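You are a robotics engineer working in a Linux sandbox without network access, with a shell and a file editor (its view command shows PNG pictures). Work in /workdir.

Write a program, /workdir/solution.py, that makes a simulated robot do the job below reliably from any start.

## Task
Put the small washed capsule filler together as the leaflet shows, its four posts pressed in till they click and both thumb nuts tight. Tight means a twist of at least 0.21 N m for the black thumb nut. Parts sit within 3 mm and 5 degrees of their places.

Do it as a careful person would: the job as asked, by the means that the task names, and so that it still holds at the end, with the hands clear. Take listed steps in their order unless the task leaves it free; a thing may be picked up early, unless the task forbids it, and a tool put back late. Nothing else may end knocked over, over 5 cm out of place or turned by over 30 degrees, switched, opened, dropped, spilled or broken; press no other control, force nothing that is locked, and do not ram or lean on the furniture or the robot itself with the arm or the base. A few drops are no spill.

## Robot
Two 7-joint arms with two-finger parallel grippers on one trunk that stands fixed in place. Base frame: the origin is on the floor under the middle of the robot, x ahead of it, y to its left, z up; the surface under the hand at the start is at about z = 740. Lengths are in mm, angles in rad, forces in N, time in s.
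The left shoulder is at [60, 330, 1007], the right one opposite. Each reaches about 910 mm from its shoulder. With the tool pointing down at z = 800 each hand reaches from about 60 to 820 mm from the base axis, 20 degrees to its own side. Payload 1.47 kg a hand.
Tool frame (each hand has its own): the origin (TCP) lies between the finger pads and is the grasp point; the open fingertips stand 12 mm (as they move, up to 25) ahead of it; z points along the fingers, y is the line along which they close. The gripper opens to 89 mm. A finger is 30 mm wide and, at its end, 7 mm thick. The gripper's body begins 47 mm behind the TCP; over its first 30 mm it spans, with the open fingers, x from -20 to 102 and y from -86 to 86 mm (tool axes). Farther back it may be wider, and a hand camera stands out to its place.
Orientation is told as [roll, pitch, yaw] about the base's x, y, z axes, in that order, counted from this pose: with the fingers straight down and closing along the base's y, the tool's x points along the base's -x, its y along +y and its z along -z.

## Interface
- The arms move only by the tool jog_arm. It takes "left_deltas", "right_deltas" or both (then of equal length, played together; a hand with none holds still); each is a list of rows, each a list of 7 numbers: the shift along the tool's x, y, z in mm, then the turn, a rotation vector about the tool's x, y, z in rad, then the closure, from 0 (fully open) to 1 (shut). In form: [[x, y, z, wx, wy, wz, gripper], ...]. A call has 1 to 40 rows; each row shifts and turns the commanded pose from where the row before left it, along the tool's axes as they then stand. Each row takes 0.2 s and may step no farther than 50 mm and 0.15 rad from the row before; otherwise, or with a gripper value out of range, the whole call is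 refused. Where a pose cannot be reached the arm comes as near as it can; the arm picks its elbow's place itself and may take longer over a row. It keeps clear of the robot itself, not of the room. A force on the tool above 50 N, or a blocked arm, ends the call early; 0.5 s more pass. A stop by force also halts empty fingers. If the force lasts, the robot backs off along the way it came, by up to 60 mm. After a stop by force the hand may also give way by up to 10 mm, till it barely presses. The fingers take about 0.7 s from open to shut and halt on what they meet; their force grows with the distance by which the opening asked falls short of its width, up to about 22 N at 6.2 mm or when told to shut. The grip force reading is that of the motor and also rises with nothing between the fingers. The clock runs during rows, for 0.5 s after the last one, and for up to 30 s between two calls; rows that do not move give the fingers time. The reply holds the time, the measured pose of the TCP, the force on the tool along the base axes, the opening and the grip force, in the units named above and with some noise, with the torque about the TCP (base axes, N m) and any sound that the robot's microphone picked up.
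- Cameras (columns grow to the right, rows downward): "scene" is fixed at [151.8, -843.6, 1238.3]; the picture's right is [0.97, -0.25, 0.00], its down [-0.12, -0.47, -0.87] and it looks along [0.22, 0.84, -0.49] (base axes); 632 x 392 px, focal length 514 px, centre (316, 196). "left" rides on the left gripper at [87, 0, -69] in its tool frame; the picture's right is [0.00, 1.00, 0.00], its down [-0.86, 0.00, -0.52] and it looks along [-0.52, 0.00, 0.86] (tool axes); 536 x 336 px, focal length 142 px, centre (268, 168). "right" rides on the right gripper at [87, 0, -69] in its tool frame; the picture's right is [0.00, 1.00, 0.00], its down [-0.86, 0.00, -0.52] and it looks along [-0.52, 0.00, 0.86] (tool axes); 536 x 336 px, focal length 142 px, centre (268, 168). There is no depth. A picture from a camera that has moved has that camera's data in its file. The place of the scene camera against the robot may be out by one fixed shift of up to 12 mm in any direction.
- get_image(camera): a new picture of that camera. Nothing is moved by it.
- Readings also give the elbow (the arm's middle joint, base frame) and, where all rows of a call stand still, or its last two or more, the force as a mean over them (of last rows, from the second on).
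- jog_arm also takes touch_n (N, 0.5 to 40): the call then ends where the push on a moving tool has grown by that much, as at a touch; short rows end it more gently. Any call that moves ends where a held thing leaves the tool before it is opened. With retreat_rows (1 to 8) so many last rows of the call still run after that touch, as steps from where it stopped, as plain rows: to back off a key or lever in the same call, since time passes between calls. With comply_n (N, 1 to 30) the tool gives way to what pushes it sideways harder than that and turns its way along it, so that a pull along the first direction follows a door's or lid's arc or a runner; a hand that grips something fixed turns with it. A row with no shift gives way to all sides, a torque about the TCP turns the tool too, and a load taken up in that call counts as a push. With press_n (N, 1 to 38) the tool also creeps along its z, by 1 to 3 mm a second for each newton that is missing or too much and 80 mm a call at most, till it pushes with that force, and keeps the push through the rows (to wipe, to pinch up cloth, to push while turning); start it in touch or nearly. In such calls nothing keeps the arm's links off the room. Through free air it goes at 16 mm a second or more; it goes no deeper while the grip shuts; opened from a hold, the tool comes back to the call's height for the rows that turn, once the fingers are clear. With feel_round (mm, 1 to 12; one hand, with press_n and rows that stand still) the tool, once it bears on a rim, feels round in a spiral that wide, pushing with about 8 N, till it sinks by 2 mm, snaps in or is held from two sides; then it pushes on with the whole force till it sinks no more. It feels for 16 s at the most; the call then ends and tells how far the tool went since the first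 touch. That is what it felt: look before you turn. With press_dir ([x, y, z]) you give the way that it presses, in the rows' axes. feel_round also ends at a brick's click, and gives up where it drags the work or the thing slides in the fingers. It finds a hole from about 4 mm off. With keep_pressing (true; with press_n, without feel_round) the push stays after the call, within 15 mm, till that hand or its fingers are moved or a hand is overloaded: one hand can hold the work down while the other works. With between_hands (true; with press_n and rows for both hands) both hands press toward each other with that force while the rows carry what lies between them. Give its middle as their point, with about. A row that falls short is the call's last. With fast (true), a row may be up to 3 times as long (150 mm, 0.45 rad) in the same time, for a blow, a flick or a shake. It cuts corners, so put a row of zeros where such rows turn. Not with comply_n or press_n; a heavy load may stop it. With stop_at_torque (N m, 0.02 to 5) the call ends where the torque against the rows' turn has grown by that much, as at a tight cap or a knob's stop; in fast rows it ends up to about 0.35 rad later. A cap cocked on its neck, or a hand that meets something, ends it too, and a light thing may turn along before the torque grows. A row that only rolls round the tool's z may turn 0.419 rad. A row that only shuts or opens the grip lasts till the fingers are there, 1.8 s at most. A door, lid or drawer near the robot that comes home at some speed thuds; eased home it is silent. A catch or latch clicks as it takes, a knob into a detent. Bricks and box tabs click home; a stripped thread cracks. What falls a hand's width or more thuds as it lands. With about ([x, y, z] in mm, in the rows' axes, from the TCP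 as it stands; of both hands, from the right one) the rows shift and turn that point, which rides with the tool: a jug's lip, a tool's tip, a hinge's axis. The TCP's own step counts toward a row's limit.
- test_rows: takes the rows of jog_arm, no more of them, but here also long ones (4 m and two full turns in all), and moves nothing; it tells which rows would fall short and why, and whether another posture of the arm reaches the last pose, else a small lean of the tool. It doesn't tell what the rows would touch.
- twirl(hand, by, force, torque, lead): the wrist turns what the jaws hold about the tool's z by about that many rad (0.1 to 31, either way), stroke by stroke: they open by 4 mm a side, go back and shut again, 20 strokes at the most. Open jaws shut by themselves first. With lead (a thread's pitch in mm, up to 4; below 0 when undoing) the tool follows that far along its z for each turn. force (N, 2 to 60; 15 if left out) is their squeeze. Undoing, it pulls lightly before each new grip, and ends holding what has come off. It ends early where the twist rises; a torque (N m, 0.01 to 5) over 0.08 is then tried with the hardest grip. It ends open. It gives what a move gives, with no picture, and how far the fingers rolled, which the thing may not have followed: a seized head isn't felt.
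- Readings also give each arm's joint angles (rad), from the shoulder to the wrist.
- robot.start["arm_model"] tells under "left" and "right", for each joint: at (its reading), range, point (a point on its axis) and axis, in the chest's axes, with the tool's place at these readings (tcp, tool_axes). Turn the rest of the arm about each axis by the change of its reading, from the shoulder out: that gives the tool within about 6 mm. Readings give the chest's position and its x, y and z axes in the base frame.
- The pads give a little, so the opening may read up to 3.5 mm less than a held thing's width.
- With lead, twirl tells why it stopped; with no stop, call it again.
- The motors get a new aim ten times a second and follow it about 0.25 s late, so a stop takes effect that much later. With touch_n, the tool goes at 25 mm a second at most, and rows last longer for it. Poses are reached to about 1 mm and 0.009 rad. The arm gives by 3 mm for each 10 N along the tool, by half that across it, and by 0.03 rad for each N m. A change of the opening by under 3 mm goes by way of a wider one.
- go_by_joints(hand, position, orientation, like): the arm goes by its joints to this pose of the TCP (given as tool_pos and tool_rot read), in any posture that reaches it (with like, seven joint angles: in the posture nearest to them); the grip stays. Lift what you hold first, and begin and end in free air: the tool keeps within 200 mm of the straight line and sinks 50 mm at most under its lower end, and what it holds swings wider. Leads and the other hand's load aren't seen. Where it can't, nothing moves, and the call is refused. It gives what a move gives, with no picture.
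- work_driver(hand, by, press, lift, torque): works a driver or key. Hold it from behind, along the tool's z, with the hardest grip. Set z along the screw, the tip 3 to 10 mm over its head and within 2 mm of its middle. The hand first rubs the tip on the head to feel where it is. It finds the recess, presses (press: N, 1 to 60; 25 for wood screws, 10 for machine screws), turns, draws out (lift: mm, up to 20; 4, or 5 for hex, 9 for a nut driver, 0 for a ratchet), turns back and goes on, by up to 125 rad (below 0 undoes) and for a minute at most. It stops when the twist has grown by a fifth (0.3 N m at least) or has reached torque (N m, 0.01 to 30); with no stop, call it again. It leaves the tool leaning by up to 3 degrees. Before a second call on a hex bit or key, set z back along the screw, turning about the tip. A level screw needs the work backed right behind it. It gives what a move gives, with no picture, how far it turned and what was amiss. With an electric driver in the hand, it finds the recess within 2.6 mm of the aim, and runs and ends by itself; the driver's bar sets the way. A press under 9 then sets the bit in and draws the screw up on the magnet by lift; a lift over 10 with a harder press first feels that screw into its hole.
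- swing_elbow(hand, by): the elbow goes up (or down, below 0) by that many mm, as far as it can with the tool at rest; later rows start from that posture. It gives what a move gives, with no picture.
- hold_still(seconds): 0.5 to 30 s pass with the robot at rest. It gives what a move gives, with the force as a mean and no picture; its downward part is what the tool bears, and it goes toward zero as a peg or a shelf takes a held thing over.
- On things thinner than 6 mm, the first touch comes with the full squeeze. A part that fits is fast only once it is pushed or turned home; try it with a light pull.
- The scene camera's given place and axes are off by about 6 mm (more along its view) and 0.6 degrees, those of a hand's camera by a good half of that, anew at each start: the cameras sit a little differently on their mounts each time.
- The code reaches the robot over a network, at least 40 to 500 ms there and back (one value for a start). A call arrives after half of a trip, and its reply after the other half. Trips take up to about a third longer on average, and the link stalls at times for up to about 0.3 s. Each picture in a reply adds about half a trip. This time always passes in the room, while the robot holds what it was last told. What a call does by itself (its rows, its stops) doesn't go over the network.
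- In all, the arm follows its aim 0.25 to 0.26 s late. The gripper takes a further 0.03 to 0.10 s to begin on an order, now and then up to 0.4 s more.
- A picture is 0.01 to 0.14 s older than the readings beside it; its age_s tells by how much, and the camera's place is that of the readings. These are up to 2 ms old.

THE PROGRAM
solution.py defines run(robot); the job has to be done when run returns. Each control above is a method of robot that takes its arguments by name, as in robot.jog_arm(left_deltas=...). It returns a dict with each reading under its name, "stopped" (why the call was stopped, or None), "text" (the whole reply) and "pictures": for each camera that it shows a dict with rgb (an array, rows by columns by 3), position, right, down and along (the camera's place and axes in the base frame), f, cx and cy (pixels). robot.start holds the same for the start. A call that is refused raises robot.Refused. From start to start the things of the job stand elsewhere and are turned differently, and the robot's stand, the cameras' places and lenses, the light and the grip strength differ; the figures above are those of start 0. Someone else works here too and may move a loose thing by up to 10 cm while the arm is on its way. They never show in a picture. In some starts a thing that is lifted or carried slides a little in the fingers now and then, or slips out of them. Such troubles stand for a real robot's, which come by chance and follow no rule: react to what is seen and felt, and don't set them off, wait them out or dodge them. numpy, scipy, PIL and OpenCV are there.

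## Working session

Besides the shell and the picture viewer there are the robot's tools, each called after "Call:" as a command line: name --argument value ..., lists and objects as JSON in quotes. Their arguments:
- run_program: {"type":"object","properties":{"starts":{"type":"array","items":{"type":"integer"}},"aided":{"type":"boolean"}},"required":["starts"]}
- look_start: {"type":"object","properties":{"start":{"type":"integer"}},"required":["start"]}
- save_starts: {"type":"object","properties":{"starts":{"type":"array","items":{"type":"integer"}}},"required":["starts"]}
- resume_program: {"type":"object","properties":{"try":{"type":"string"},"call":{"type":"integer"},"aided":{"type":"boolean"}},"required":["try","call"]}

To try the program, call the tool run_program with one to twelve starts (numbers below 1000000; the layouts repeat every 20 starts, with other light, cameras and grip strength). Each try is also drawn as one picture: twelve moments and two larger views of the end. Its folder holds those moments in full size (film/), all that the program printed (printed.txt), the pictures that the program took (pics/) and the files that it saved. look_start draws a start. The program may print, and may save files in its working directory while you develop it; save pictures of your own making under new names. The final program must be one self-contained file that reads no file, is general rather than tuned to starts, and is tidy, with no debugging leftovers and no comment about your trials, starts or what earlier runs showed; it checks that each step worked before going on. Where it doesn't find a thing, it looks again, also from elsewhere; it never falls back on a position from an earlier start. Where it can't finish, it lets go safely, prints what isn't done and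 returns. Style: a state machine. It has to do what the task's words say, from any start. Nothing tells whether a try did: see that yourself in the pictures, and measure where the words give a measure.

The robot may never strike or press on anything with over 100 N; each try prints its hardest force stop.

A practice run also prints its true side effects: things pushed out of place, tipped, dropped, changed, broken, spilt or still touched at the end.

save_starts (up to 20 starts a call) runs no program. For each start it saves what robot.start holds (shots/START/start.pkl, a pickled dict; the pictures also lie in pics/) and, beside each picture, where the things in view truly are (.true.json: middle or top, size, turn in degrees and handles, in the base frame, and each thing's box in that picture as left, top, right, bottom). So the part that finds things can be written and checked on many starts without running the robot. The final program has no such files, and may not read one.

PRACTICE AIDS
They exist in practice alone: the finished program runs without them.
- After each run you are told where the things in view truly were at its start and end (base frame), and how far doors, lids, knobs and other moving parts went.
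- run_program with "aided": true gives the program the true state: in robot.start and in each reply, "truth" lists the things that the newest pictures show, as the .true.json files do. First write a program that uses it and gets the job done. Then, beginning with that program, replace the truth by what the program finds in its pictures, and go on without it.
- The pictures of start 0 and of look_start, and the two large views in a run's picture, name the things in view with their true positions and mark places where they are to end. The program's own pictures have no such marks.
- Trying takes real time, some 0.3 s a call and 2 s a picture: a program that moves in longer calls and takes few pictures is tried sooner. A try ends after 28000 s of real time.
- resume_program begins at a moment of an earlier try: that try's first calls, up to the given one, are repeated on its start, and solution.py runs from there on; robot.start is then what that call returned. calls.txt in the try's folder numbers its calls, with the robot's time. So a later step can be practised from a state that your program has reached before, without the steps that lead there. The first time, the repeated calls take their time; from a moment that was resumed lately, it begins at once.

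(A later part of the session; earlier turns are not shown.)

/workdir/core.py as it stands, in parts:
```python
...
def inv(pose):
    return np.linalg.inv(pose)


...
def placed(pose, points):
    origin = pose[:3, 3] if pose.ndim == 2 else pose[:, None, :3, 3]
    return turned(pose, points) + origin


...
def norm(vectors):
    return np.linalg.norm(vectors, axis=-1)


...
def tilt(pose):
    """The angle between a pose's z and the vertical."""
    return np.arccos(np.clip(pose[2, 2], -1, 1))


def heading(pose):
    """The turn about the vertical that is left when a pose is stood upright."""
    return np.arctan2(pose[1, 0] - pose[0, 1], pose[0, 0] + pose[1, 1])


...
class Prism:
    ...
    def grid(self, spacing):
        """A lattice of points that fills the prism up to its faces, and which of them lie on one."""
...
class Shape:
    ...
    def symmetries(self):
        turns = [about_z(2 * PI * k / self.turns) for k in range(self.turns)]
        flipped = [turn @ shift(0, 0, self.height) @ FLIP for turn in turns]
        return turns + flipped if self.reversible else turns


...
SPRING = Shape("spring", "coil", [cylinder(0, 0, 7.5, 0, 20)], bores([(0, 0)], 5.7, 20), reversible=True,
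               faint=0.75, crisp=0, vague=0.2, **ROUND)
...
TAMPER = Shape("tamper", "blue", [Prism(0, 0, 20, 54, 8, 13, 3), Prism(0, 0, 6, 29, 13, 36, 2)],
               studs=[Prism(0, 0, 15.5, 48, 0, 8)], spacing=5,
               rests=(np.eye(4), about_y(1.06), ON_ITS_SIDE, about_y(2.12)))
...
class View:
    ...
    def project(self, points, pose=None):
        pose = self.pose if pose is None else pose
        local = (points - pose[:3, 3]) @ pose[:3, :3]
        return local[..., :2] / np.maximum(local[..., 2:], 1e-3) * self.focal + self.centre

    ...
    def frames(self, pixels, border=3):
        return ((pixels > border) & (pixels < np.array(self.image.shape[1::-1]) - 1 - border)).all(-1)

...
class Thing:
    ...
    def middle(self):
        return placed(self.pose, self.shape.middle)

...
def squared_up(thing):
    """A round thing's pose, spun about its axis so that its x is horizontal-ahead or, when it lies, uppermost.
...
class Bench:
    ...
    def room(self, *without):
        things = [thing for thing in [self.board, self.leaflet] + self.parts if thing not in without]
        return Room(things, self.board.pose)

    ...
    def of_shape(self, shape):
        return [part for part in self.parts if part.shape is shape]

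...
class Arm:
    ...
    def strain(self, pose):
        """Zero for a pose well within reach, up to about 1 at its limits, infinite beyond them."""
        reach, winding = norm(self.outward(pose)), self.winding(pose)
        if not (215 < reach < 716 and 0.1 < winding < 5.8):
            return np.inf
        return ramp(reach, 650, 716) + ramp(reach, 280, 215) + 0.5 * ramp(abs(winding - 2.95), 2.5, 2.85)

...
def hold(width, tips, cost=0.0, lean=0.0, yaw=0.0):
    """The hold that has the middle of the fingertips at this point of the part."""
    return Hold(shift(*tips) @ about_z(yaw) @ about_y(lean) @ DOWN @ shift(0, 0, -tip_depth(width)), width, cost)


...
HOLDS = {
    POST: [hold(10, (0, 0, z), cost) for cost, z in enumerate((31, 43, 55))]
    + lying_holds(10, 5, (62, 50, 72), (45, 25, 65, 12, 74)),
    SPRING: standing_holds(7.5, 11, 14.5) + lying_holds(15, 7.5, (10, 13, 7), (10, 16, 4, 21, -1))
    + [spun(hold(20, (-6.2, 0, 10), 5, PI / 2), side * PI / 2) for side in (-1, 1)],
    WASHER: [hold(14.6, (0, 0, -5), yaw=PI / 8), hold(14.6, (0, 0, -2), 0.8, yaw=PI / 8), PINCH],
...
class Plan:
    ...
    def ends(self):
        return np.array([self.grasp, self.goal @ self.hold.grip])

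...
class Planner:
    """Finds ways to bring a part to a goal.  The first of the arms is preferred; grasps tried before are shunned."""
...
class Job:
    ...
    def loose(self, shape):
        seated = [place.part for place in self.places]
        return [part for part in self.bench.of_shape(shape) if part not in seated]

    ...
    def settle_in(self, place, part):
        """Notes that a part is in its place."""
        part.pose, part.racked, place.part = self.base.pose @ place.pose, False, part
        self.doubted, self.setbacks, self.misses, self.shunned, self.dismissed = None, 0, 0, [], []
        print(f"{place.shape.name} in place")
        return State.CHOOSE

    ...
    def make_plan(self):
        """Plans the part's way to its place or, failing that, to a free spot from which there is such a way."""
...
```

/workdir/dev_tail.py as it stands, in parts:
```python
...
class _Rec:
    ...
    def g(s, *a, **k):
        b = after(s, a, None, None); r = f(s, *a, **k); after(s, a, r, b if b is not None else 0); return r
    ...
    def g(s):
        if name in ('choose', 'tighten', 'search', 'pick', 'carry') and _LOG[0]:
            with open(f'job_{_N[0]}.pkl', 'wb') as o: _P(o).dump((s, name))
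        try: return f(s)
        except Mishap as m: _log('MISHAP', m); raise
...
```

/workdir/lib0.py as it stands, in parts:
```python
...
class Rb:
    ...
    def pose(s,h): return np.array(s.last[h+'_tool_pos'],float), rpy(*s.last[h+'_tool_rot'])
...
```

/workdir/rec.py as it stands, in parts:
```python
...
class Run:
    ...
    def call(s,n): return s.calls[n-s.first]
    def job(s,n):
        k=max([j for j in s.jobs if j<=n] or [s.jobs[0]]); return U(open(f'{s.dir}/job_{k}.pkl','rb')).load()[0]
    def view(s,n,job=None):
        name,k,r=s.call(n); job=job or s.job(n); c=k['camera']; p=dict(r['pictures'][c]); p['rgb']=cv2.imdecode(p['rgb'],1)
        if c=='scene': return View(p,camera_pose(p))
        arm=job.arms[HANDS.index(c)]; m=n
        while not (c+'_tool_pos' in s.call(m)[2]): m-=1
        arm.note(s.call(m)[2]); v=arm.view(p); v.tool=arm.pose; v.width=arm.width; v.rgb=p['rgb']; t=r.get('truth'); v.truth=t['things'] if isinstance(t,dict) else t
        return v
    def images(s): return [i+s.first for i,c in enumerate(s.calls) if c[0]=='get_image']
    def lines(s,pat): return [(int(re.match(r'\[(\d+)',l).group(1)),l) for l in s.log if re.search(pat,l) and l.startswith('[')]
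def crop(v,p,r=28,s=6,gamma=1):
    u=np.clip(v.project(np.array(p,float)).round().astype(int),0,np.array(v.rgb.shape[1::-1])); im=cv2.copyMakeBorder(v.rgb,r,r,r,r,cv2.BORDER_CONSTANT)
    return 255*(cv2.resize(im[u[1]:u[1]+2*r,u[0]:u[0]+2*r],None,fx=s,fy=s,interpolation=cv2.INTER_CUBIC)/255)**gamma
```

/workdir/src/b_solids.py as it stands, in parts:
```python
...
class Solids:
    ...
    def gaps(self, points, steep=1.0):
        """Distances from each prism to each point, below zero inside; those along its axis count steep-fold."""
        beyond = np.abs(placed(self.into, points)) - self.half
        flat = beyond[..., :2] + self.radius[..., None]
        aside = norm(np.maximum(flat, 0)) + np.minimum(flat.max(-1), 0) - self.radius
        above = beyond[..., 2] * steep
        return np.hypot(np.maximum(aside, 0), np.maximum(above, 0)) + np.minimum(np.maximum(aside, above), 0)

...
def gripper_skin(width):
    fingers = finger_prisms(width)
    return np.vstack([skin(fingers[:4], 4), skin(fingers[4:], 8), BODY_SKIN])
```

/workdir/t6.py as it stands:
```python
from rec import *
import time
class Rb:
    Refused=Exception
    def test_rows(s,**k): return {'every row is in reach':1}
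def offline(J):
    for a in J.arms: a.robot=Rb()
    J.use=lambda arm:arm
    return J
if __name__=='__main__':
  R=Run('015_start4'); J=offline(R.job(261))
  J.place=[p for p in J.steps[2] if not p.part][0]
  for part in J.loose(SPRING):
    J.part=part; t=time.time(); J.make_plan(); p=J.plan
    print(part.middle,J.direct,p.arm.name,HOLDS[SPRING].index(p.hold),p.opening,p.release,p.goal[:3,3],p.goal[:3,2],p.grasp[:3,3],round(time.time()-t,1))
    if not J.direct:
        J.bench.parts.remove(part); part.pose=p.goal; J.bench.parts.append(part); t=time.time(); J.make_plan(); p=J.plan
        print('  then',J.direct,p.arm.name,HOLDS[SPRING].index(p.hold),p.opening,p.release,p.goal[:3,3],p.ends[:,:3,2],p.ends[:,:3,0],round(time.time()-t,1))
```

```bash
cd /workdir
for k in 2002 2004 2005 2009 2012 2015 2016 2017 2019; do echo "== $k"; grep -h "DROP\|>>" runs/030_start$k/log.txt | sed 's/^\[\([0-9]*\) [0-9]*s\]/\1/; s/>> //; s/ in place/+/; s/approach: the .* cannot be taken as it lies/NOPLAN/; s/the .* is no longer where it was/GONE/; s/carry: the .* left the fingers//; s/\(\.[0-9]\)[0-9]\([] ]\)/\1\2/g' | awk '{n=$1; $1=""; if($0==p){printf "*"} else if($0!=""){printf "; %s%s", n, substr($0,1,70)}; p=$0}' ; echo; done
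```

```text
== 2002
; 127 post+**; 198 DROP post [413.6 -43.0 826.7 ]; 238 GONE********; 538 GAVE UP post; 561 DROP ejector plate [406.5 159.6 872.5]; 578 search: the right arm does not get to its pose; 636 ejector plate+; 676 spring+; 698 DROP spring [425.2 130.2 873.4 ]; 762 spring+*; 911 spring+; 930 DROP long plate [329.5 56.1 895.2]; 931 seat: the long plate left the fingers; 990 long plate+; 1025 washer+; 1046 DROP washer [442.8 -50.2 850. ]; 1073 GONE*; 1145 search: the right arm does not get to its pose; 1244 NOPLAN*; 1268 GONE; 1313 NOPLAN**; 1349 GAVE UP washer; 1537 thumb nut+; 1559 DROP thumb nut [ 365.6 -191.0 846.9]; 1594 NOPLAN*****; 1666 GONE; 1701 NOPLAN*; 1713 GAVE UP thumb nut; 1714 not done: middle plate, capping plate, guard frame, scraper card, tam
== 2004
; 127 post+***; 247 ejector plate+; 269 pick: the fingers did not get hold of the spring; 286 GONE; 311 search: the right arm does not get to its pose; 366 DROP spring [435. 91.0 778.2]; 367 pick: the spring left the fingers; 412 spring+*; 476 DROP spring [560.5 40.0 872.1]; 531 spring+*; 599 long plate+; 629 washer+; 649 DROP washer [548.8 14.2 871.8]; 650 seat: the washer left the fingers; 690 NOPLAN********; 786 GAVE UP washer; 829 thumb nut+*; 895 middle plate+; 923 capping plate+; 947 guard frame+; 962 DROP scraper card [625.8 112.6 831.8]; 998 check: the scraper card does not show in its place; 1040 scraper card+; 1055 DROP tamper [556.3 72.5 870.1 ]; 1116 tamper+; 1117 the filler is together
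== 2005
; 112 post+***; 216 DROP ejector plate [580.3 135.4 789.9 ]; 217 pick: the ejector plate left the fingers; 247 ejector plate+; 290 spring+*; 342 NOPLAN*********; 483 GAVE UP spring; 498 NOPLAN*********; 639 GAVE UP spring; 657 DROP long plate [441.2 -82.6 890.8]; 658 seat: the long plate left the fingers; 691 NOPLAN*; 748 check: the long plate does not show in its place*; 806 long plate+; 836 washer+*; 917 thumb nut+*; 1002 middle plate+; 1022 DROP capping plate [443.8 -88.7 873.2 ]; 1058 NOPLAN********; 1186 GAVE UP capping plate; 1187 not done: guard frame, scraper card, tamper
== 2009
; 112 DROP post [ 434.1 -136.2 846.6 ]; 163 post+; 197 seat: the post does not find its way; 211 post+; 226 GONE; 273 post+; 289 GONE; 297 search: the right arm does not get to its pose; 299 recover: it found no way there; nothing moved; 306 search: the right arm does not get to its pose; 308 recover: it found no way there; nothing moved; 315 search: the right arm does not get to its pose; 317 recover: it found no way there; nothing moved; 324 search: the right arm does not get to its pose; 326 recover: it found no way there; nothing moved; 333 search: the right arm does not get to its pose; 333 GAVE UP post; 371 ejector plate+; 397 DROP spring [ 463.3 -108.2 873.1]; 467 spring+*; 605 spring+*; 665 DROP long plate [335.5 -38.1 893.1]; 666 seat: the long plate left the fingers; 728 long plate+; 759 washer+*; 848 thumb nut+; 876 DROP thumb nut [ 253.7 -115.5 853.8]; 940 thumb nut+; 968 middle plate+; 998 capping plate+; 1027 guard frame+; 1046 DROP scraper card [523.1 -37.8 863.2]; 1063 pick: the fingers did not get hold of the scraper card; 1082 GONE; 1119 pick: the fingers did not get hold of the scraper card; 1136 NOPLAN*; 1228 check: the scraper card does not show in its place*;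 1301 GONE; 1301 GAVE UP scraper card; 1342 tamper+; 1343 the filler is together
== 2012
; 109 DROP post [411.9 29.4 818.4 ]; 148 GONE; 202 post+***; 300 ejector plate+; 345 spring+*; 405 DROP spring [ 435.1 -229.9 778.8 ]; 406 pick: the spring left the fingers; 447 spring+*; 509 DROP long plate [389.1 -26.5 879.2]; 533 search: the right arm does not get to its pose; 609 long plate+; 640 washer+; 656 DROP washer [444.5 -53.4 849.7 ]; 824 GONE*; 939 search: the right arm does not get to its pose; 1112 NOPLAN; 1124 GONE; 1136 search: the right arm does not get to its pose; 1282 GAVE UP washer; 1306 DROP thumb nut [355.4 -53.7 777.1]; 1307 pick: the thumb nut left the fingers; 1352 thumb nut+; 1374 DROP thumb nut [444.7 -52.3 850.1]; 1427 thumb nut+; 1445 DROP middle plate [284.8 252.9 814.8 ]; 1498 middle plate+; 1525 capping plate+; 1555 guard frame+; 1601 scraper card+; 1644 tamper+; 1645 the filler is together
== 2015
; 109 post+; 124 DROP post [ 354.7 -160.3 822.4 ]; 172 pick: the fingers did not get hold of the post; 190 GONE; 230 post+*; 271 GONE*****; 476 NOPLAN; 495 pick: the fingers did not get hold of the post; 513 NOPLAN; 532 pick: the fingers did not get hold of the post; 534 GAVE UP post; 547 DROP ejector plate [480.2 234.2 790.4 ]; 548 pick: the ejector plate left the fingers; 583 ejector plate+; 625 spring+*; 688 pick: the fingers did not get hold of the spring; 706 GONE; 767 spring+*; 840 long plate+; 860 DROP washer [444.5 83.1 867.4 ]; 906 pick: the right arm was stopped in row 3 (right hand): the held thing*; 980 washer+; 997 DROP washer [ 445.3 -100.0 850.6 ]; 1038 GONE; 1075 NOPLAN*; 1126 washer+; 1166 thumb nut+*; 1246 middle plate+; 1278 capping plate+; 1316 guard frame+; 1356 scraper card+; 1407 tamper+; 1408 the filler is together
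== 2016
; 119 post+***; 227 ejector plate+; 263 spring+; 278 GONE; 343 spring+; 390 NOPLAN; 444 pick: the right arm does not get to its pose; 489 spring+*; 558 long plate+; 594 washer+; 611 DROP washer [ 446.4 -244.1 841.2 ]; 647 washer+; 726 thumb nut+*; 794 middle plate+; 812 DROP capping plate [345.5 -39.8 871.6 ]; 850 NOPLAN********; 949 GAVE UP capping plate; 984 guard frame+; 1031 check: the scraper card does not show in its place; 1046 scraper card+; 1062 NOPLAN*********; 1170 GAVE UP tamper; 1171 the filler is together
== 2017
; 116 post+***; 219 DROP ejector plate [517.4 183.4 872.6]; 270 ejector plate+; 307 spring+*; 371 DROP spring [446.8 -87.6 872.7]; 435 spring+*; 508 long plate+; 539 washer+*; 603 thumb nut+; 678 GONE*; 783 NOPLAN*; 837 check: the thumb nut does not show in its place; 877 thumb nut+; 950 middle plate+; 978 capping plate+; 1003 guard frame+; 1036 scraper card+; 1072 tamper+; 1073 the filler is together
== 2019
; 112 DROP post [ 483.2 -133.4 846.9 ]; 208 post+**; 280 DROP post [ 417.6 -216.8 820.6 ]; 330 GONE*; 410 NOPLAN; 423 GONE; 465 NOPLAN****; 513 GAVE UP post; 553 ejector plate+; 591 spring+***; 748 long plate+; 779 washer+; 796 DROP washer [ 495.1 -169.6 866.1 ]; 828 NOPLAN; 847 GONE; 884 NOPLAN******; 959 GAVE UP washer; 998 thumb nut+*; 1086 middle plate+; 1118 capping plate+; 1151 guard frame+; 1183 scraper card+; 1215 tamper+; 1216 the filler is together
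```

```bash
cd /workdir && W=170 ./S 030_start2005 0 400 | head -40; echo; W=170 ./S 030_start2016 1040 1080; grep -c . runs/030_start2005/log.txt; grep -h "rss" runs/030_start2005/log.txt | tail -1; cat rec.py
```

```text
0 FIND_BOARD 
0 CALIBRATE 
33 SURVEY 
78 cand tamper m0.9 [643.8 -348.0 770.5] yaw175.2 tilt0.6 err[0.8 -0.0 0.5] tt 0
85 cand spring m0.9 [620.4 -246.1 758.2] yaw143.4 tilt90.0 err[1.4 -1.1 -3.8] tt 0
85 confirm True spring m1.1 [619.0 -244.9 761.4] yaw25.7 tilt0.0 err[0.0 0.0 -0.6] tt 0
86 plan right direct hold 0 open 24 18
92 confirm True post m0.5 [445.1 -254.7 795.5] yaw0.1 tilt0.0 err[0.1 0.2 0.5] tt 0
93 plan right direct hold 0 open 24 18
103 load shift [0. 0. 0.] [0. 0. 0.] post m0.3 [563.4 -158.6 840.5] yaw-119.7 tilt0.7 err[0.4 0.3 -0.4] tt 0
112 >> post in place
113 plan right direct hold 0 open 24 18
119 confirm True post m0.4 [445.2 -294.7 795.5] yaw0.1 tilt0.0 err[0.2 0.2 0.5] tt 0
120 plan right direct hold 0 open 24 18
129 load shift [0. 0. 0.] [0. 0. 0.] post m0.4 [527.7 -160.1 868.5] yaw-134.8 tilt0.9 err[-0.2 -0.1 -0.4] tt 0
142 >> post in place
143 plan right direct hold 0 open 24 18
149 confirm True post m0.4 [445.3 -334.7 795.5] yaw0.1 tilt0.0 err[0.3 0.2 0.5] tt 0
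150 plan right direct hold 0 open 24 18
160 load shift [0. 0. 0.] [0. 0. 0.] post m0.4 [562.3 -18.2 839.6] yaw-104.5 tilt1.2 err[0.3 -0.2 -0.3] tt 0
173 >> post in place
174 plan right direct hold 0 open 24 18
179 confirm True post m0.1 [445.4 -374.7 795.5] yaw0.1 tilt0.0 
180 plan right direct hold 0 open 24 18
188 load shift [0. 0. 0.] [0. 0. 0.] post m0.4 [529.0 -20.7 868.8] yaw-134.3 tilt0.4
199 >> post in place
201 plan left direct hold 0 open 72 63.0
206 confirm True ejector plate m1.0 [579.2 135.5 772.5] yaw0.1 tilt0.0 err[-0.7 0.5 0.5] tt 0
207 plan left direct hold 0 open 72 63.0
216 DROP ejector plate [580.3 135.4 789.9]
217 >> pick: the ejector plate left the fingers
221 plan left direct hold 0 open 72 63.0
226 confirm True ejector plate m1.1 [579.2 135.5 772.5] yaw0.1 tilt0.0 err[1.2 1.5 0.5] tt 0
227 plan left direct hold 0 open 72 63.0
235 load shift [0.9 0.1 4.2] [0.2 2.3 -0.1] ejector plate m1.1 [443.7 -88.6 878.2] yaw0.0 tilt2.3 err[-0.2 0.3 -1.7] tt 0
247 seen True ejector plate m0.9 [545.3 -89.6 777.4] yaw0.0 tilt0.1 err[-0.6 0.3 -0.5] tt 0 off [-0. -0.1 -0.7]
247 >> ejector plate in place
249 plan right direct hold 0 open 29.0 20.0
265 cand spring m1.0 [619.5 -245.7 761.4] yaw31.3 tilt0.0 err[0.5 -0.7 -0.5] tt 0
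265 confirm True spring m1.0 [619.3 -245.4 761.4] yaw41.8 tilt0.1 err[0.3 -0.4 -0.5] tt 0

1046 cand scraper card m0.5 [399.4 -40.5 798.7] yaw-0.2 tilt3.3 err[0.4 0.4 1.7] tt 4
1046 confirm True scraper card m0.4 [399.6 -40.7 798.6] yaw-0.1 tilt3.0 err[0.6 0.2 1.6] tt 4
1046 >> scraper card in place
1047 plan right VIA hold 34 open 72 66
1062 cand tamper m0.7 [578.7 -299.2 752.4] yaw-98.1 tilt150.0 err[-1.3 -5.2 -12.5] tt 8
1062 confirm True tamper m0.8 [577.6 -294.5 752.2] yaw113.7 tilt170.2 err[-2.3 -0.5 -12.7] tt 8
1062 plan NONE
1062 >> approach: the tamper cannot be taken as it lies
1062 plan NONE
1074 cand tamper m0.7 [577.7 -295.7 751.6] yaw-155.7 tilt165.5 err[-2.2 -1.7 -13.3] tt 8
1074 confirm True tamper m0.7 [578.0 -294.3 753.] yaw147.3 tilt170.7 err[-1.9 -0.3 -12.] tt 8
1074 plan NONE
1074 >> approach: the tamper cannot be taken as it lies
1074 plan NONE
1243
[1168 2470s] CHOOSE capping plate cpu1285 rss216/311
# offline access to recorded runs
import pickle, glob, re, sys, numpy as np, cv2, core
from core import *
from off import draw
from viz import grid
np.set_printoptions(suppress=True,linewidth=200,precision=2)
SH={s.name:s for s in vars(core).values() if isinstance(s,Shape)}
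core.Arm.clicked=False; core.Job.doubted=None
def oldview(path):
    d=pickle.load(open(path,'rb')); v=View(dict(rgb=np.zeros((336,536,3)),f=d['focal'],cx=0,cy=0),d['pose'],[(Prism(*p),q) for p,q in d['blinds']])
    v.image,v.centre,v.path=cv2.imdecode(d['image'],-1).astype(np.float32)/16,d['centre'],path; v.rgb=np.clip(v.image,0,255).astype(np.uint8); return v
class U(pickle.Unpickler):
    def persistent_load(s,i): return SH[i[1]] if i[0]=='shape' else getattr(core,i[1]) if i[0]=='class' else oldview(i[1]) if i[0]=='view' else None
class Run:
    def __init__(s,name):
        s.dir=glob.glob(f'/workdir/runs/{name}')[0]; s.calls=[]; f=open(s.dir+'/rec.pkl','rb')
        while True:
            try: s.calls.append(pickle.load(f))
            except Exception: break
        s.log=open(s.dir+'/log.txt').read().splitlines()
        m=re.match(r'\[(\d+)',s.log[0]); s.first=int(m.group(1))
        s.jobs=sorted(int(re.findall(r'job_(\d+)',p)[0]) for p in glob.glob(s.dir+'/job_*.pkl'))
    def call(s,n): return s.calls[n-s.first]
    def job(s,n):
        k=max([j for j in s.jobs if j<=n] or [s.jobs[0]]); return U(open(f'{s.dir}/job_{k}.pkl','rb')).load()[0]
    def view(s,n,job=None):
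        name,k,r=s.call(n); job=job or s.job(n); c=k['camera']; p=dict(r['pictures'][c]); p['rgb']=cv2.imdecode(p['rgb'],1)
        if c=='scene': return View(p,camera_pose(p))
        arm=job.arms[HANDS.index(c)]; m=n
        while not (c+'_tool_pos' in s.call(m)[2]): m-=1
        arm.note(s.call(m)[2]); v=arm.view(p); v.tool=arm.pose; v.width=arm.width; v.rgb=p['rgb']; t=r.get('truth'); v.truth=t['things'] if isinstance(t,dict) else t
        return v
    def images(s): return [i+s.first for i,c in enumerate(s.calls) if c[0]=='get_image']
    def lines(s,pat): return [(int(re.match(r'\[(\d+)',l).group(1)),l) for l in s.log if re.search(pat,l) and l.startswith('[')]
def crop(v,p,r=28,s=6,gamma=1):
    u=np.clip(v.project(np.array(p,float)).round().astype(int),0,np.array(v.rgb.shape[1::-1])); im=cv2.copyMakeBorder(v.rgb,r,r,r,r,cv2.BORDER_CONSTANT)
    return 255*(cv2.resize(im[u[1]:u[1]+2*r,u[0]:u[0]+2*r],None,fx=s,fy=s,interpolation=cv2.INTER_CUBIC)/255)**gamma
```

```bash
cd /workdir && ./L 030_start2005 300 345 'xxx' | grep -v " jog " | cut -c1-230 | head -30; ./L 030_start2016 1046 1064 'xxx' | grep -v " jog "| cut -c1-230 | head -20
```

```text
[306 425s] cand spring m1.03 [457.55 -101.84 760.92] yaw-4.1 tilt0.1 err[0.55 0.16 -1.08] tt 0
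[306 425s] confirm True spring m1.03 [457.4 -101.82 761.27] yaw-15.3 tilt0.1 err[0.4 0.18 -0.73] tt 0
[307 425s] plan right direct hold 0 open 23.0 20.0 wind [2.09 2.7] goal [527.94 -159.71 774.7]
[307 425s] PICK spring 
[312 440s] CARRY spring 
[314 443s] load shift [0. 0. 0.] [0. 0. 0.] spring m0.57 [529.02 -160.59 873.98] yaw-134.6 tilt1.3 err[0.02 -0.59 -14.02] tt 1 | before err[-0.11 -0.16 -2.03] tt 1
[314 443s] base [545.36 -89.68 752.] 0.12 moved 0.5 m1.15
[314 443s] SEAT spring 
[323 463s] CHECK spring 
[327 465s] base [546.04 -89.33 752.] 0.15 moved 0.8 m1.24
[327 465s] seen True spring m0.93 [527.84 -159.4 786.05] yaw0.2 tilt0.3 err[-0.16 0.6 1.05] tt 0 off [-0.38 -0.03 1.35]
[327 465s] >> spring in place
[327 465s] CHOOSE spring rss155/278
[327 465s] APPROACH spring 
[327 465s] plan NONE
[342 506s] cand spring m1.03 [656.24 -8.72 748.79] yaw2.7 tilt90.4 err[0.24 -0.72 1.79] tt 90
[342 506s] confirm True spring m1.02 [656.24 -8.72 747.5] yaw2.3 tilt90.0 err[0.24 -0.72 0.5] tt 90
[342 506s] plan NONE
[342 506s] MISHAP the spring cannot be taken as it lies
[342 506s] >> approach: the spring cannot be taken as it lies
[342 506s] RECOVER spring 
[344 538s] CHOOSE spring rss155/278
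[344 538s] APPROACH spring 
[344 538s] plan NONE
[1046 1888s] base [444.34 -38.87 752.] -0.02 moved 0.4 m0.67
[1046 1888s] cand scraper card m0.51 [399.48 -40.58 798.72] yaw-0.2 tilt3.3 err[0.48 0.42 1.72] tt 4
[1046 1888s] confirm True scraper card m0.46 [399.62 -40.71 798.69] yaw-0.1 tilt3.0 err[0.62 0.29 1.69] tt 4
[1046 1888s] >> scraper card in place
[1046 1888s] CHOOSE scraper card rss166/295
[1046 1888s] APPROACH tamper 
[1047 1888s] plan right VIA hold 34 open 72 66 wind [1.36 3.34] goal [479. -265.58 765.54]
[1062 1931s] cand tamper m0.73 [578.7 -299.23 752.42] yaw-98.1 tilt150.0 err[-1.3 -5.23 -12.58] tt 8
[1062 1931s] confirm True tamper m0.80 [577.63 -294.58 752.21] yaw113.7 tilt170.2 err[-2.37 -0.58 -12.79] tt 8
[1062 1931s] plan NONE
[1062 1931s] MISHAP the tamper cannot be taken as it lies
[1062 1931s] >> approach: the tamper cannot be taken as it lies
[1062 1931s] RECOVER tamper 
[1062 1931s] CHOOSE tamper rss166/295
[1062 1931s] APPROACH tamper 
[1062 1931s] plan NONE
```

```bash
cd /workdir && cat > a_.py <<'EOF'
from rec import *
from t6 import offline
ims=[]
R=Run('030_start2005'); J=offline(R.job(327))
print(J.bench.board.pose[:3,3], J.bench.leaflet.pose[:3,3], heading(J.bench.leaflet.pose))
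ns=[n for n in R.images() if 327<n<343]
for n in ns[:3]: v=R.view(n,J); ims.append(v.rgb)
R=Run('030_start2016'); J=offline(R.job(1046))
print([ (p.shape.name,p.middle,np.degrees(tilt(p.pose)),p.merit) for p in J.bench.of_shape(TAMPER)],J.bench.board.pose[:3,3], J.bench.leaflet.pose[:3,3], heading(J.bench.leaflet.pose))
ns=[n for n in R.images() if 1046<n<1063]
for n in ns[:3]: v=R.view(n,J); ims.append(v.rgb)
grid(ims,'v/a.png',3,1)
print(*R.lines('cand tamper')[:3],sep='\n')
EOF
OMP_NUM_THREADS=1 python a_.py; cat src/e_search.py
```

```text
[484.76 -89.66 740.  ] [684.28 -75.12 745.22] -0.04219379601469573
[('tamper', array([ 577.79, -291.14,  758.42]), np.float64(60.78381751695689), np.float64(0.8660145371831297))] [384.76 -40.56 740.  ] [616.6  -33.29 746.76] 0.021254346958689826
(78, '[78 101s]   cand tamper m0.87 [ 577.79 -291.14  758.42] yaw107.5 tilt60.8 err[-1.21  2.86 -6.58] true tilt 8')
(78, '[78 101s]   cand tamper m0.37 [ 205.12 -244.61  760.6 ] yaw-0.0 tilt0.1 ')
(78, '[78 101s]   cand tamper m0.33 [ 205.23 -106.4   760.22] yaw-0.5 tilt0.1 ')
# ---------------------------------------------------------------- searching the table

class PlanView:
    """Several views laid over one another on a level plane, where only what lies in that plane stays sharp."""

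    def __init__(self, views, centre, half, cell, z, colour):
        axes = [middle + np.arange(-reach, reach, cell) for middle, reach in zip(centre, half)]
        self.points = np.stack(np.meshgrid(*axes, [z], indexing="ij"), -1)[:, :, 0]
        self.cell = cell
        total, weights = 0.0, 1e-12
        for view in views:
            pixels = view.project(self.points)
            weight = sampled(view.unblocked(), pixels) * (view.eye[2] - z) / norm(self.points - view.eye) ** 4
            edges = edge_field(sampled(view.image, pixels), 0.7) * sampled(view.news(2), pixels)[..., None]
            layers = np.dstack([edges, sampled(view.likeness(colour), pixels)])
            total, weights = total + layers * weight[..., None], weights + weight
        self.layers = (total / weights[..., None]).astype(np.float32)

    def match(self, points, ways, bulk, halo):
        """For each cell, the agreement of these edges, this material and its surround when laid around it."""
        reach = int(np.abs(np.vstack([points, bulk, halo])[:, :2]).max() / self.cell) + 2
        pattern = np.zeros((2 * reach + 1, 2 * reach + 1, 3), np.float32)
        for where, layers, values in ((points, slice(0, 2), doubled(ways[:, :2] * (1, -1)) / len(points)),
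                                      (bulk, slice(2, 3), 1 / len(bulk)), (halo, slice(2, 3), -1 / len(halo))):
            rows, columns = (np.round(where[:, :2] / self.cell).astype(int) + reach).T
            np.add.at(pattern[..., layers], (rows, columns), values)
        return sum(cv2.filter2D(self.layers[..., k], -1, pattern[..., k], borderType=cv2.BORDER_CONSTANT)
                   for k in range(3))


def at_rest(shape, rest):
    """The shape in this attitude, its middle over the origin and its lowest point at height zero."""
    middle = placed(rest, shape.middle)
    return shift(-middle[0], -middle[1], -placed(rest, shape.skin)[:, 2].min()) @ rest


def seen_from_above(shape, pose):
    """The height of most edges that show from above; and those edges, the material and its surround."""
    eye = np.array([0, 0, 1e4])
    points, ways = shape.contour(placed(inv(pose), eye))
    halo = placed(pose, shape.surround(placed(inv(pose), eye)))
    points, ways = placed(pose, points), turned(pose, ways)
    seen = ~Solids(shape.at(pose)).hide(eye, points) & (np.abs(ways[:, 2]) < 0.5)
    level = np.median(points[seen, 2])
    seen &= np.abs(points[:, 2] - level) < max(5, 0.7 * level * (tilt(pose) > 1))
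    return level, (points[seen], unit(ways[seen] * (1, 1, 0)), placed(pose, shape.bulk), halo)


def likely_poses(shape, rest, views, centre, half, floors, cell=2.0):
    """The poses in this attitude, on floors of these heights, at which the views look like the shape; best first."""
    pose = at_rest(shape, rest)
    level, pattern = seen_from_above(shape, pose)
    yaws = np.linspace(0, 2 * PI, 2 * int(np.clip(shape.size / cell, 8, 48)), endpoint=False)
    if shape.turns > 2 and abs(rest[2, 2]) > 0.99:
        yaws = yaws[:1]
    elif shape.reversible or (shape.turns == 2 and tilt(rest) == 0):
        yaws = yaws[:len(yaws) // 2]
    found = []
    for floor in floors:
        plan = PlanView(views, centre, half, cell, floor + level, shape.colour)
        merit, best = -np.inf, 0.0
        for yaw in yaws:
            match = plan.match(*(turned(about_z(yaw), some) for some in pattern))
            merit, best = np.maximum(match, merit), np.where(match > merit, yaw, best)
        peaks = (merit == ndimage.maximum_filter(merit, int(14 / cell))) & (merit > 0.15)
        found += zip(merit[peaks], plan.points[peaks] - level * UP, best[peaks])
    return (frame(at, yaw * UP) @ pose for _, at, yaw in sorted(found, key=lambda entry: -entry[0]))
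```

View /workdir/v/a.png

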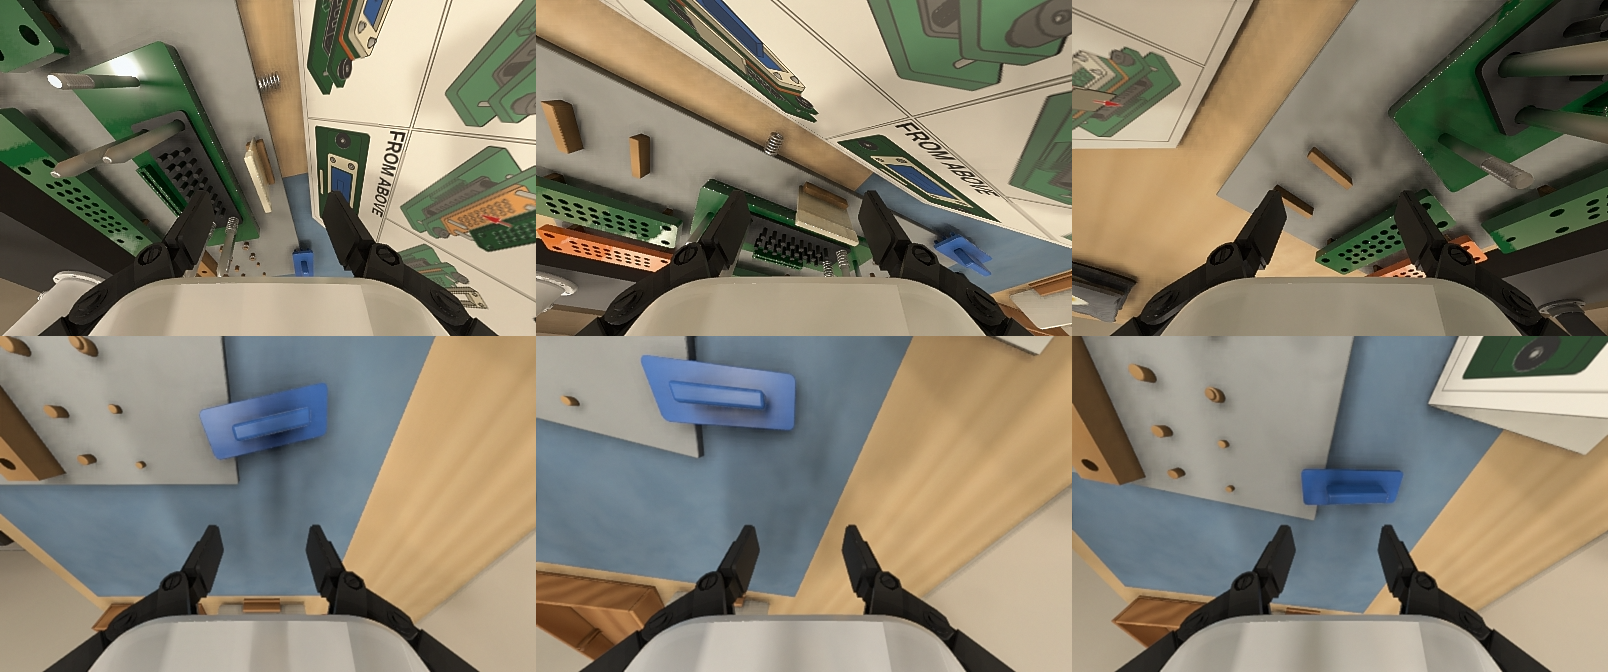

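```bash
cd /workdir && cat > dbg.py <<'EOF'
from rec import *
from t6 import offline
import time
def why(J,part,only=None):
    P=Planner(part,J.bench,J.arms,[]); out=[]
    for i,w in enumerate(HOLDS[part.shape]):
        best=None
        for tool in squared_up(part)@np.array(part.shape.symmetries())@w.grip:
            if tool[2,2]<-0.5 and abs(tool[2,1])<(0.14 if part.shape.turns>2 else 0.6):
                st=min(a.strain(tool) for a in J.arms); pts=placed(tool,gripper_skin(w.width+5.4)); g=P.room.solids.gaps(pts,steep=4); g=g.min(0) if g.ndim>1 else g
                c=(np.isfinite(st),round(g.min(),1),gripper_skin(w.width+5.4)[g.argmin()].round().astype(int).tolist(),pts[g.argmin()].round().astype(int).tolist())
                best=max(best,c) if best else c
        if best: out.append((best[0],best[1],i,*best[2:]))
    for o in sorted(out,reverse=True)[:only or 5]: print('    ',*o)
def show(J):
    t=time.time(); p=J.make_plan()
    if p is None: print('  NONE',round(time.time()-t,1)); return
    print('  ','direct' if J.direct else 'VIA',p.arm.name,HOLDS[J.part.shape].index(p.hold),'cost',round(p.hold.cost,1),p.opening,p.release,'goal',p.goal[:3,3],p.goal[:3,2],'toolz',p.ends[:,:3,2].round(2).tolist(),round(time.time()-t,1)); return p
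def truth(R,n,name):
    c={(tuple(x['centre']),x['yaw'],x['tilt']) for m in R.images() if n-16<m<=n for x in (lambda t:(t['things'] if isinstance(t,dict) else t) or [])(R.call(m)[2].get('truth')) if name in x['name']}
    return sorted(c)
EOF
cat > a_.py <<'EOF'
from dbg import *
R=Run('030_start2005'); J=offline(R.job(344))
J.part=part=min(J.loose(SPRING),key=lambda p:norm(p.middle-(656,-8,747))); print(part.middle,part.pose[:3,2])
why(J,part,8); show(J)
P=Planner(part,J.bench,J.arms,[])
print([(i,a.name,len(P.takes(part,w,a))) for i,w in enumerate(HOLDS[SPRING]) for a in J.arms if P.takes(part,w,a)])
print([p.middle for p in J.loose(SPRING)])
print(*[l for n,l in R.lines(' test ') if 327<=n<345][:4],sep='\n')
EOF
OMP_NUM_THREADS=1 python a_.py; sed -n '/^class Solids/,/^def tip_depth/p' src/b_solids.py
```

```text
[656.24  -8.72 747.5 ] [1.   0.04 0.  ]
     True -0.8 27 [75, 14, -65] [738, -20, 831]
     True -0.8 18 [75, 14, -65] [738, -20, 831]
     True -0.9 29 [75, 7, -73] [742, -12, 839]
     True -0.9 20 [75, 7, -73] [742, -12, 839]
     True -2.8 22 [0, 48, -39] [624, -58, 797]
     True -3.5 26 [97, -7, -65] [565, -19, 831]
     True -3.5 19 [97, -7, -65] [565, -19, 831]
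     True -3.6 24 [0, 62, -42] [625, -72, 799]
  NONE 6.9
[]
[array([ 478.14, -479.53,  748.97]), array([656.24,  -8.72, 747.5 ])]

class Solids:
    """Prisms at their places in the room."""

    def __init__(self, items):
        self.items = list(items)
        prisms = [prism for prism, _ in self.items]
        middles = [pose @ shift(p.x, p.y, (p.low + p.high) / 2) for p, pose in self.items]
        self.into = inv(np.array(middles).reshape(-1, 4, 4))
        self.half = np.array([(p.half_x, p.half_y, (p.high - p.low) / 2) for p in prisms]).reshape(-1, 1, 3)
        self.radius = np.array([p.radius for p in prisms]).reshape(-1, 1)
        self.round = np.array([p.is_round for p in prisms], bool).reshape(-1, 1)

    def gaps(self, points, steep=1.0):
        """Distances from each prism to each point, below zero inside; those along its axis count steep-fold."""
        beyond = np.abs(placed(self.into, points)) - self.half
        flat = beyond[..., :2] + self.radius[..., None]
        aside = norm(np.maximum(flat, 0)) + np.minimum(flat.max(-1), 0) - self.radius
        above = beyond[..., 2] * steep
        return np.hypot(np.maximum(aside, 0), np.maximum(above, 0)) + np.minimum(np.maximum(aside, above), 0)

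    def near(self, point, reach):
        return Solids(itertools.compress(self.items, self.gaps([point])[:, 0] < reach))

    def first_hits(self, origins, ends, shrink=0.0):
        """At which share of its length each line first meets a prism; infinite where it meets none."""
        start = placed(self.into, np.atleast_2d(origins))
        way = placed(self.into, ends) - start + 1e-9
        half = self.half - shrink
        one, other = (-half - start) / way, (half - start) / way
        enter, leave = np.minimum(one, other).max(-1), np.maximum(one, other).min(-1)
        a, b = dot(way[..., :2], way[..., :2]), dot(start[..., :2], way[..., :2])
        square = b * b - a * (dot(start[..., :2], start[..., :2]) - half[..., 0] ** 2)
        root = np.sqrt(np.maximum(square, 0))
        enter = np.where(self.round, np.maximum(enter, (-b - root) / a), enter)
        leave = np.where(self.round, np.minimum(leave, (-b + root) / a), leave)
        return np.where((enter < leave) & (enter > 0), enter, np.inf).min(0, initial=np.inf)

    def hide(self, eye, points):
        return self.first_hits(eye, points, shrink=0.3) < 1

    def heights(self, points):
        """The height of the uppermost surface at each point's x and y."""
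        sky = np.asarray(points, float) * (1, 1, 0) + (0, 0, 2000)
        return 2000 - 2000 * np.minimum(self.first_hits(sky, sky * (1, 1, 0)), 1)


# ---------------------------------------------------------------- the gripper

OPEN = 89.0


def tip_depth(width):
```

```bash
cd /workdir && cat > a_.py <<'EOF'
from dbg import *
cases=[(2002,1244,'washer'),(2002,1594,'nut'),(2004,690,'washer'),(2005,691,'long'),(2005,1058,'capping'),(2009,1136,'card'),(2012,1112,'washer'),(2015,476,'post'),(2015,1075,'washer'),(2016,390,'spring'),(2016,850,'capping'),(2017,783,'nut'),(2019,465,'post'),(2019,828,'washer'),(2019,884,'washer')]
ims=[]
for K,n,name in cases:
    R=Run(f'030_start{K}'); J=offline(R.job(n+4)); part=J.part
    l=[l for m,l in R.lines('confirm') if m<=n][-1]
    print(K,n,l.split('confirm')[1][:120],'| base',J.base.middle[:2].round(), 'rel',placed(inv(J.bench.board.pose),part.middle).round())
    ns=[m for m in R.images() if n-18<m<=n]; vs=[R.view(m,J) for m in ns]
    v=min(vs,key=lambda v:norm(v.eye-part.middle)+1000*(not v.frames(v.project(part.middle),15)))
    r=40 if part.shape.size<30 else 100
    ims.append(crop(v,part.middle,r,160/r))
grid(ims,'v/a.png',5,1)
EOF
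OMP_NUM_THREADS=1 python a_.py
```

```text
2002 1244  True washer m0.73 [ 359.36 -232.74  768.67] yaw-3.1 tilt90.1  | base [446.  60.] rel [ -25. -292.   29.]
2002 1594  True thumb nut m0.83 [ 310.08 -240.39  760.56] yaw129.9 tilt179.9  | base [444.  61.] rel [ -75. -300.   21.]
2004 690  True washer m1.38 [547.44  15.06 808.42] yaw3.8 tilt0.0 err[-0.56  0.06  0.42] true tilt 180 | base [544. 112.] rel [ 63. -95.  68.]
2005 691  True long plate m2.01 [442.18 -83.9  757.57] yaw-179.9 tilt0.1 err[ 0.18  0.1  -0.43] true tilt 0 | base [546. -90.] rel [-43.   6.  18.]
2005 1058  True capping plate m1.56 [455.53 -71.59 756.97] yaw0.4 tilt0.1 err[-0.47  0.41 -0.03] true tilt 0 | base [545. -90.] rel [-29.  18.  17.]
2009 1136  True scraper card m0.65 [508.36 -41.81 769.65] yaw176.9 tilt85.8 err[ 2.36 -0.81 -0.35] true tilt 80 | base [444. -43.] rel [123.  -2.  30.]
2012 1112  True washer m0.51 [398.29 359.19 752.65] yaw28.0 tilt0.1  | base [445.  59.] rel [ 13. 299.  13.]
2015 476  True post m0.42 [ 326.94 -178.34  756.8 ] yaw93.7 tilt90.1 err[ 2.94 -0.34 -0.2 ] true tilt 90 | base [445.   9.] rel [ -58. -188.   17.]
2015 1075  True washer m0.82 [ 444.71 -115.41  806.89] yaw30.8 tilt0.0 err[-0.29 -0.41 -1.11] true tilt 0 | base [445.   9.] rel [  60. -125.   67.]
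2016 390  True spring m1.12 [ 226.   -166.92  761.67] yaw5.2 tilt0.1 err[ 0.    0.08 -0.33] true tilt 0 | base [444. -39.] rel [-159. -126.   22.]Traceback (most recent call last):
  File "/workdir/a_.py", line 9, in <module>
    v=min(vs,key=lambda v:norm(v.eye-part.middle)+1000*(not v.frames(v.project(part.middle),15)))
ValueError: min() iterable argument is empty
```

View /workdir/v/a.png

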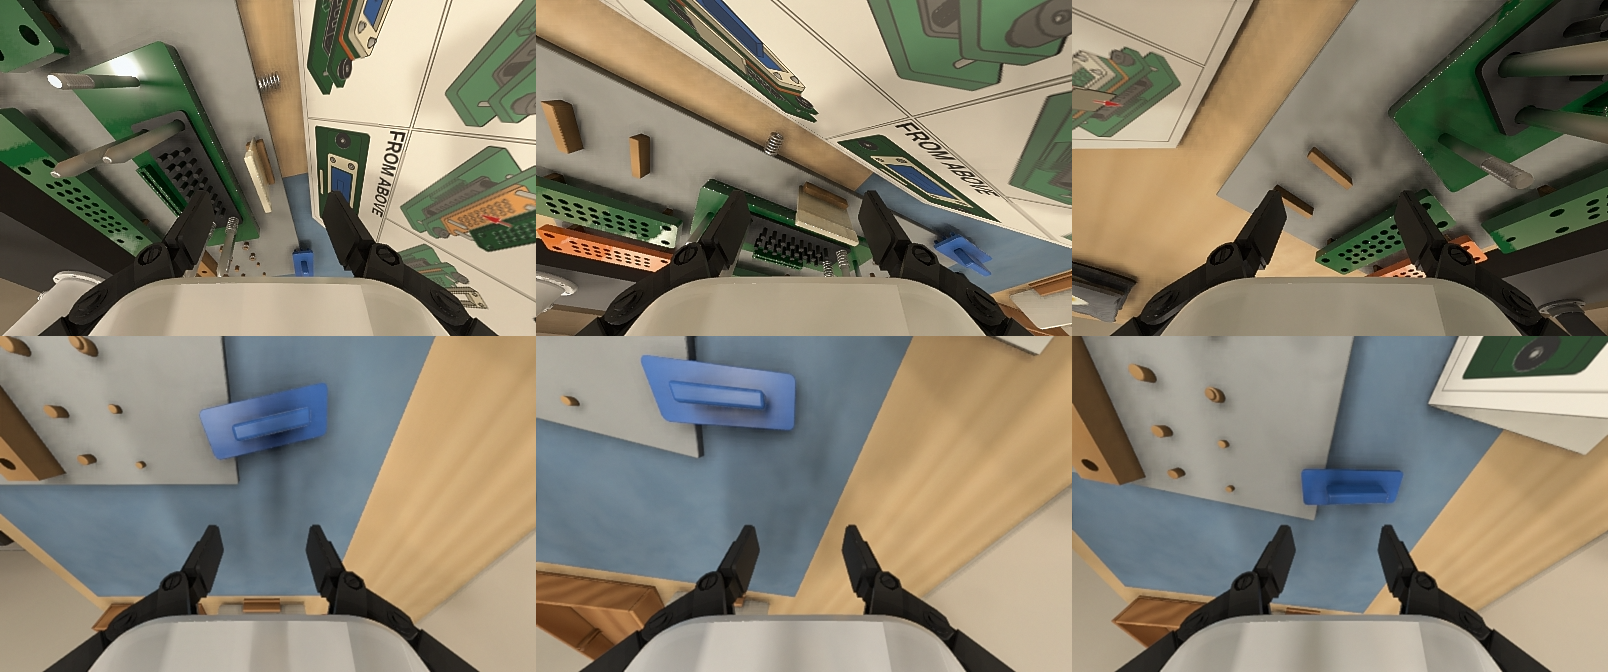

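```bash
cd /workdir && sed -i 's/ns=\[m for m in R.images() if n-18<m<=n\]/ns=[m for m in R.images() if m<=n][-5:]/; s/^    print(K,n/    if K>2015: print(K,n/' a_.py && OMP_NUM_THREADS=1 python a_.py
```

```text
2016 390  True spring m1.12 [ 226.   -166.92  761.67] yaw5.2 tilt0.1 err[ 0.    0.08 -0.33] true tilt 0 | base [444. -39.] rel [-159. -126.   22.]
2016 850  True capping plate m1.83 [347.73 -20.36 757.28] yaw2.0 tilt0.1 err[-0.27 -0.36  0.28] true tilt 0 | base [445. -39.] rel [-37.  20.  17.]
2017 783  True thumb nut m0.86 [ 512.6  -130.97  764.68] yaw55.9 tilt37.7  | base [494.  10.] rel [  78. -141.   25.]
2019 465  True post m0.48 [ 431.05 -237.25  755.48] yaw97.7 tilt90.1  | base [496. -41.] rel [  -3. -197.   15.]
2019 828  True washer m0.54 [ 498.32 -216.61  752.67] yaw-6.9 tilt0.0  | base [495. -40.] rel [  64. -176.   13.]
2019 884  True washer m0.97 [ 468.93 -248.04  752.33] yaw0.1 tilt0.1 err[ 0.93  0.96 -0.67] true tilt 180 | base [495. -40.] rel [  35. -208.   12.]
```

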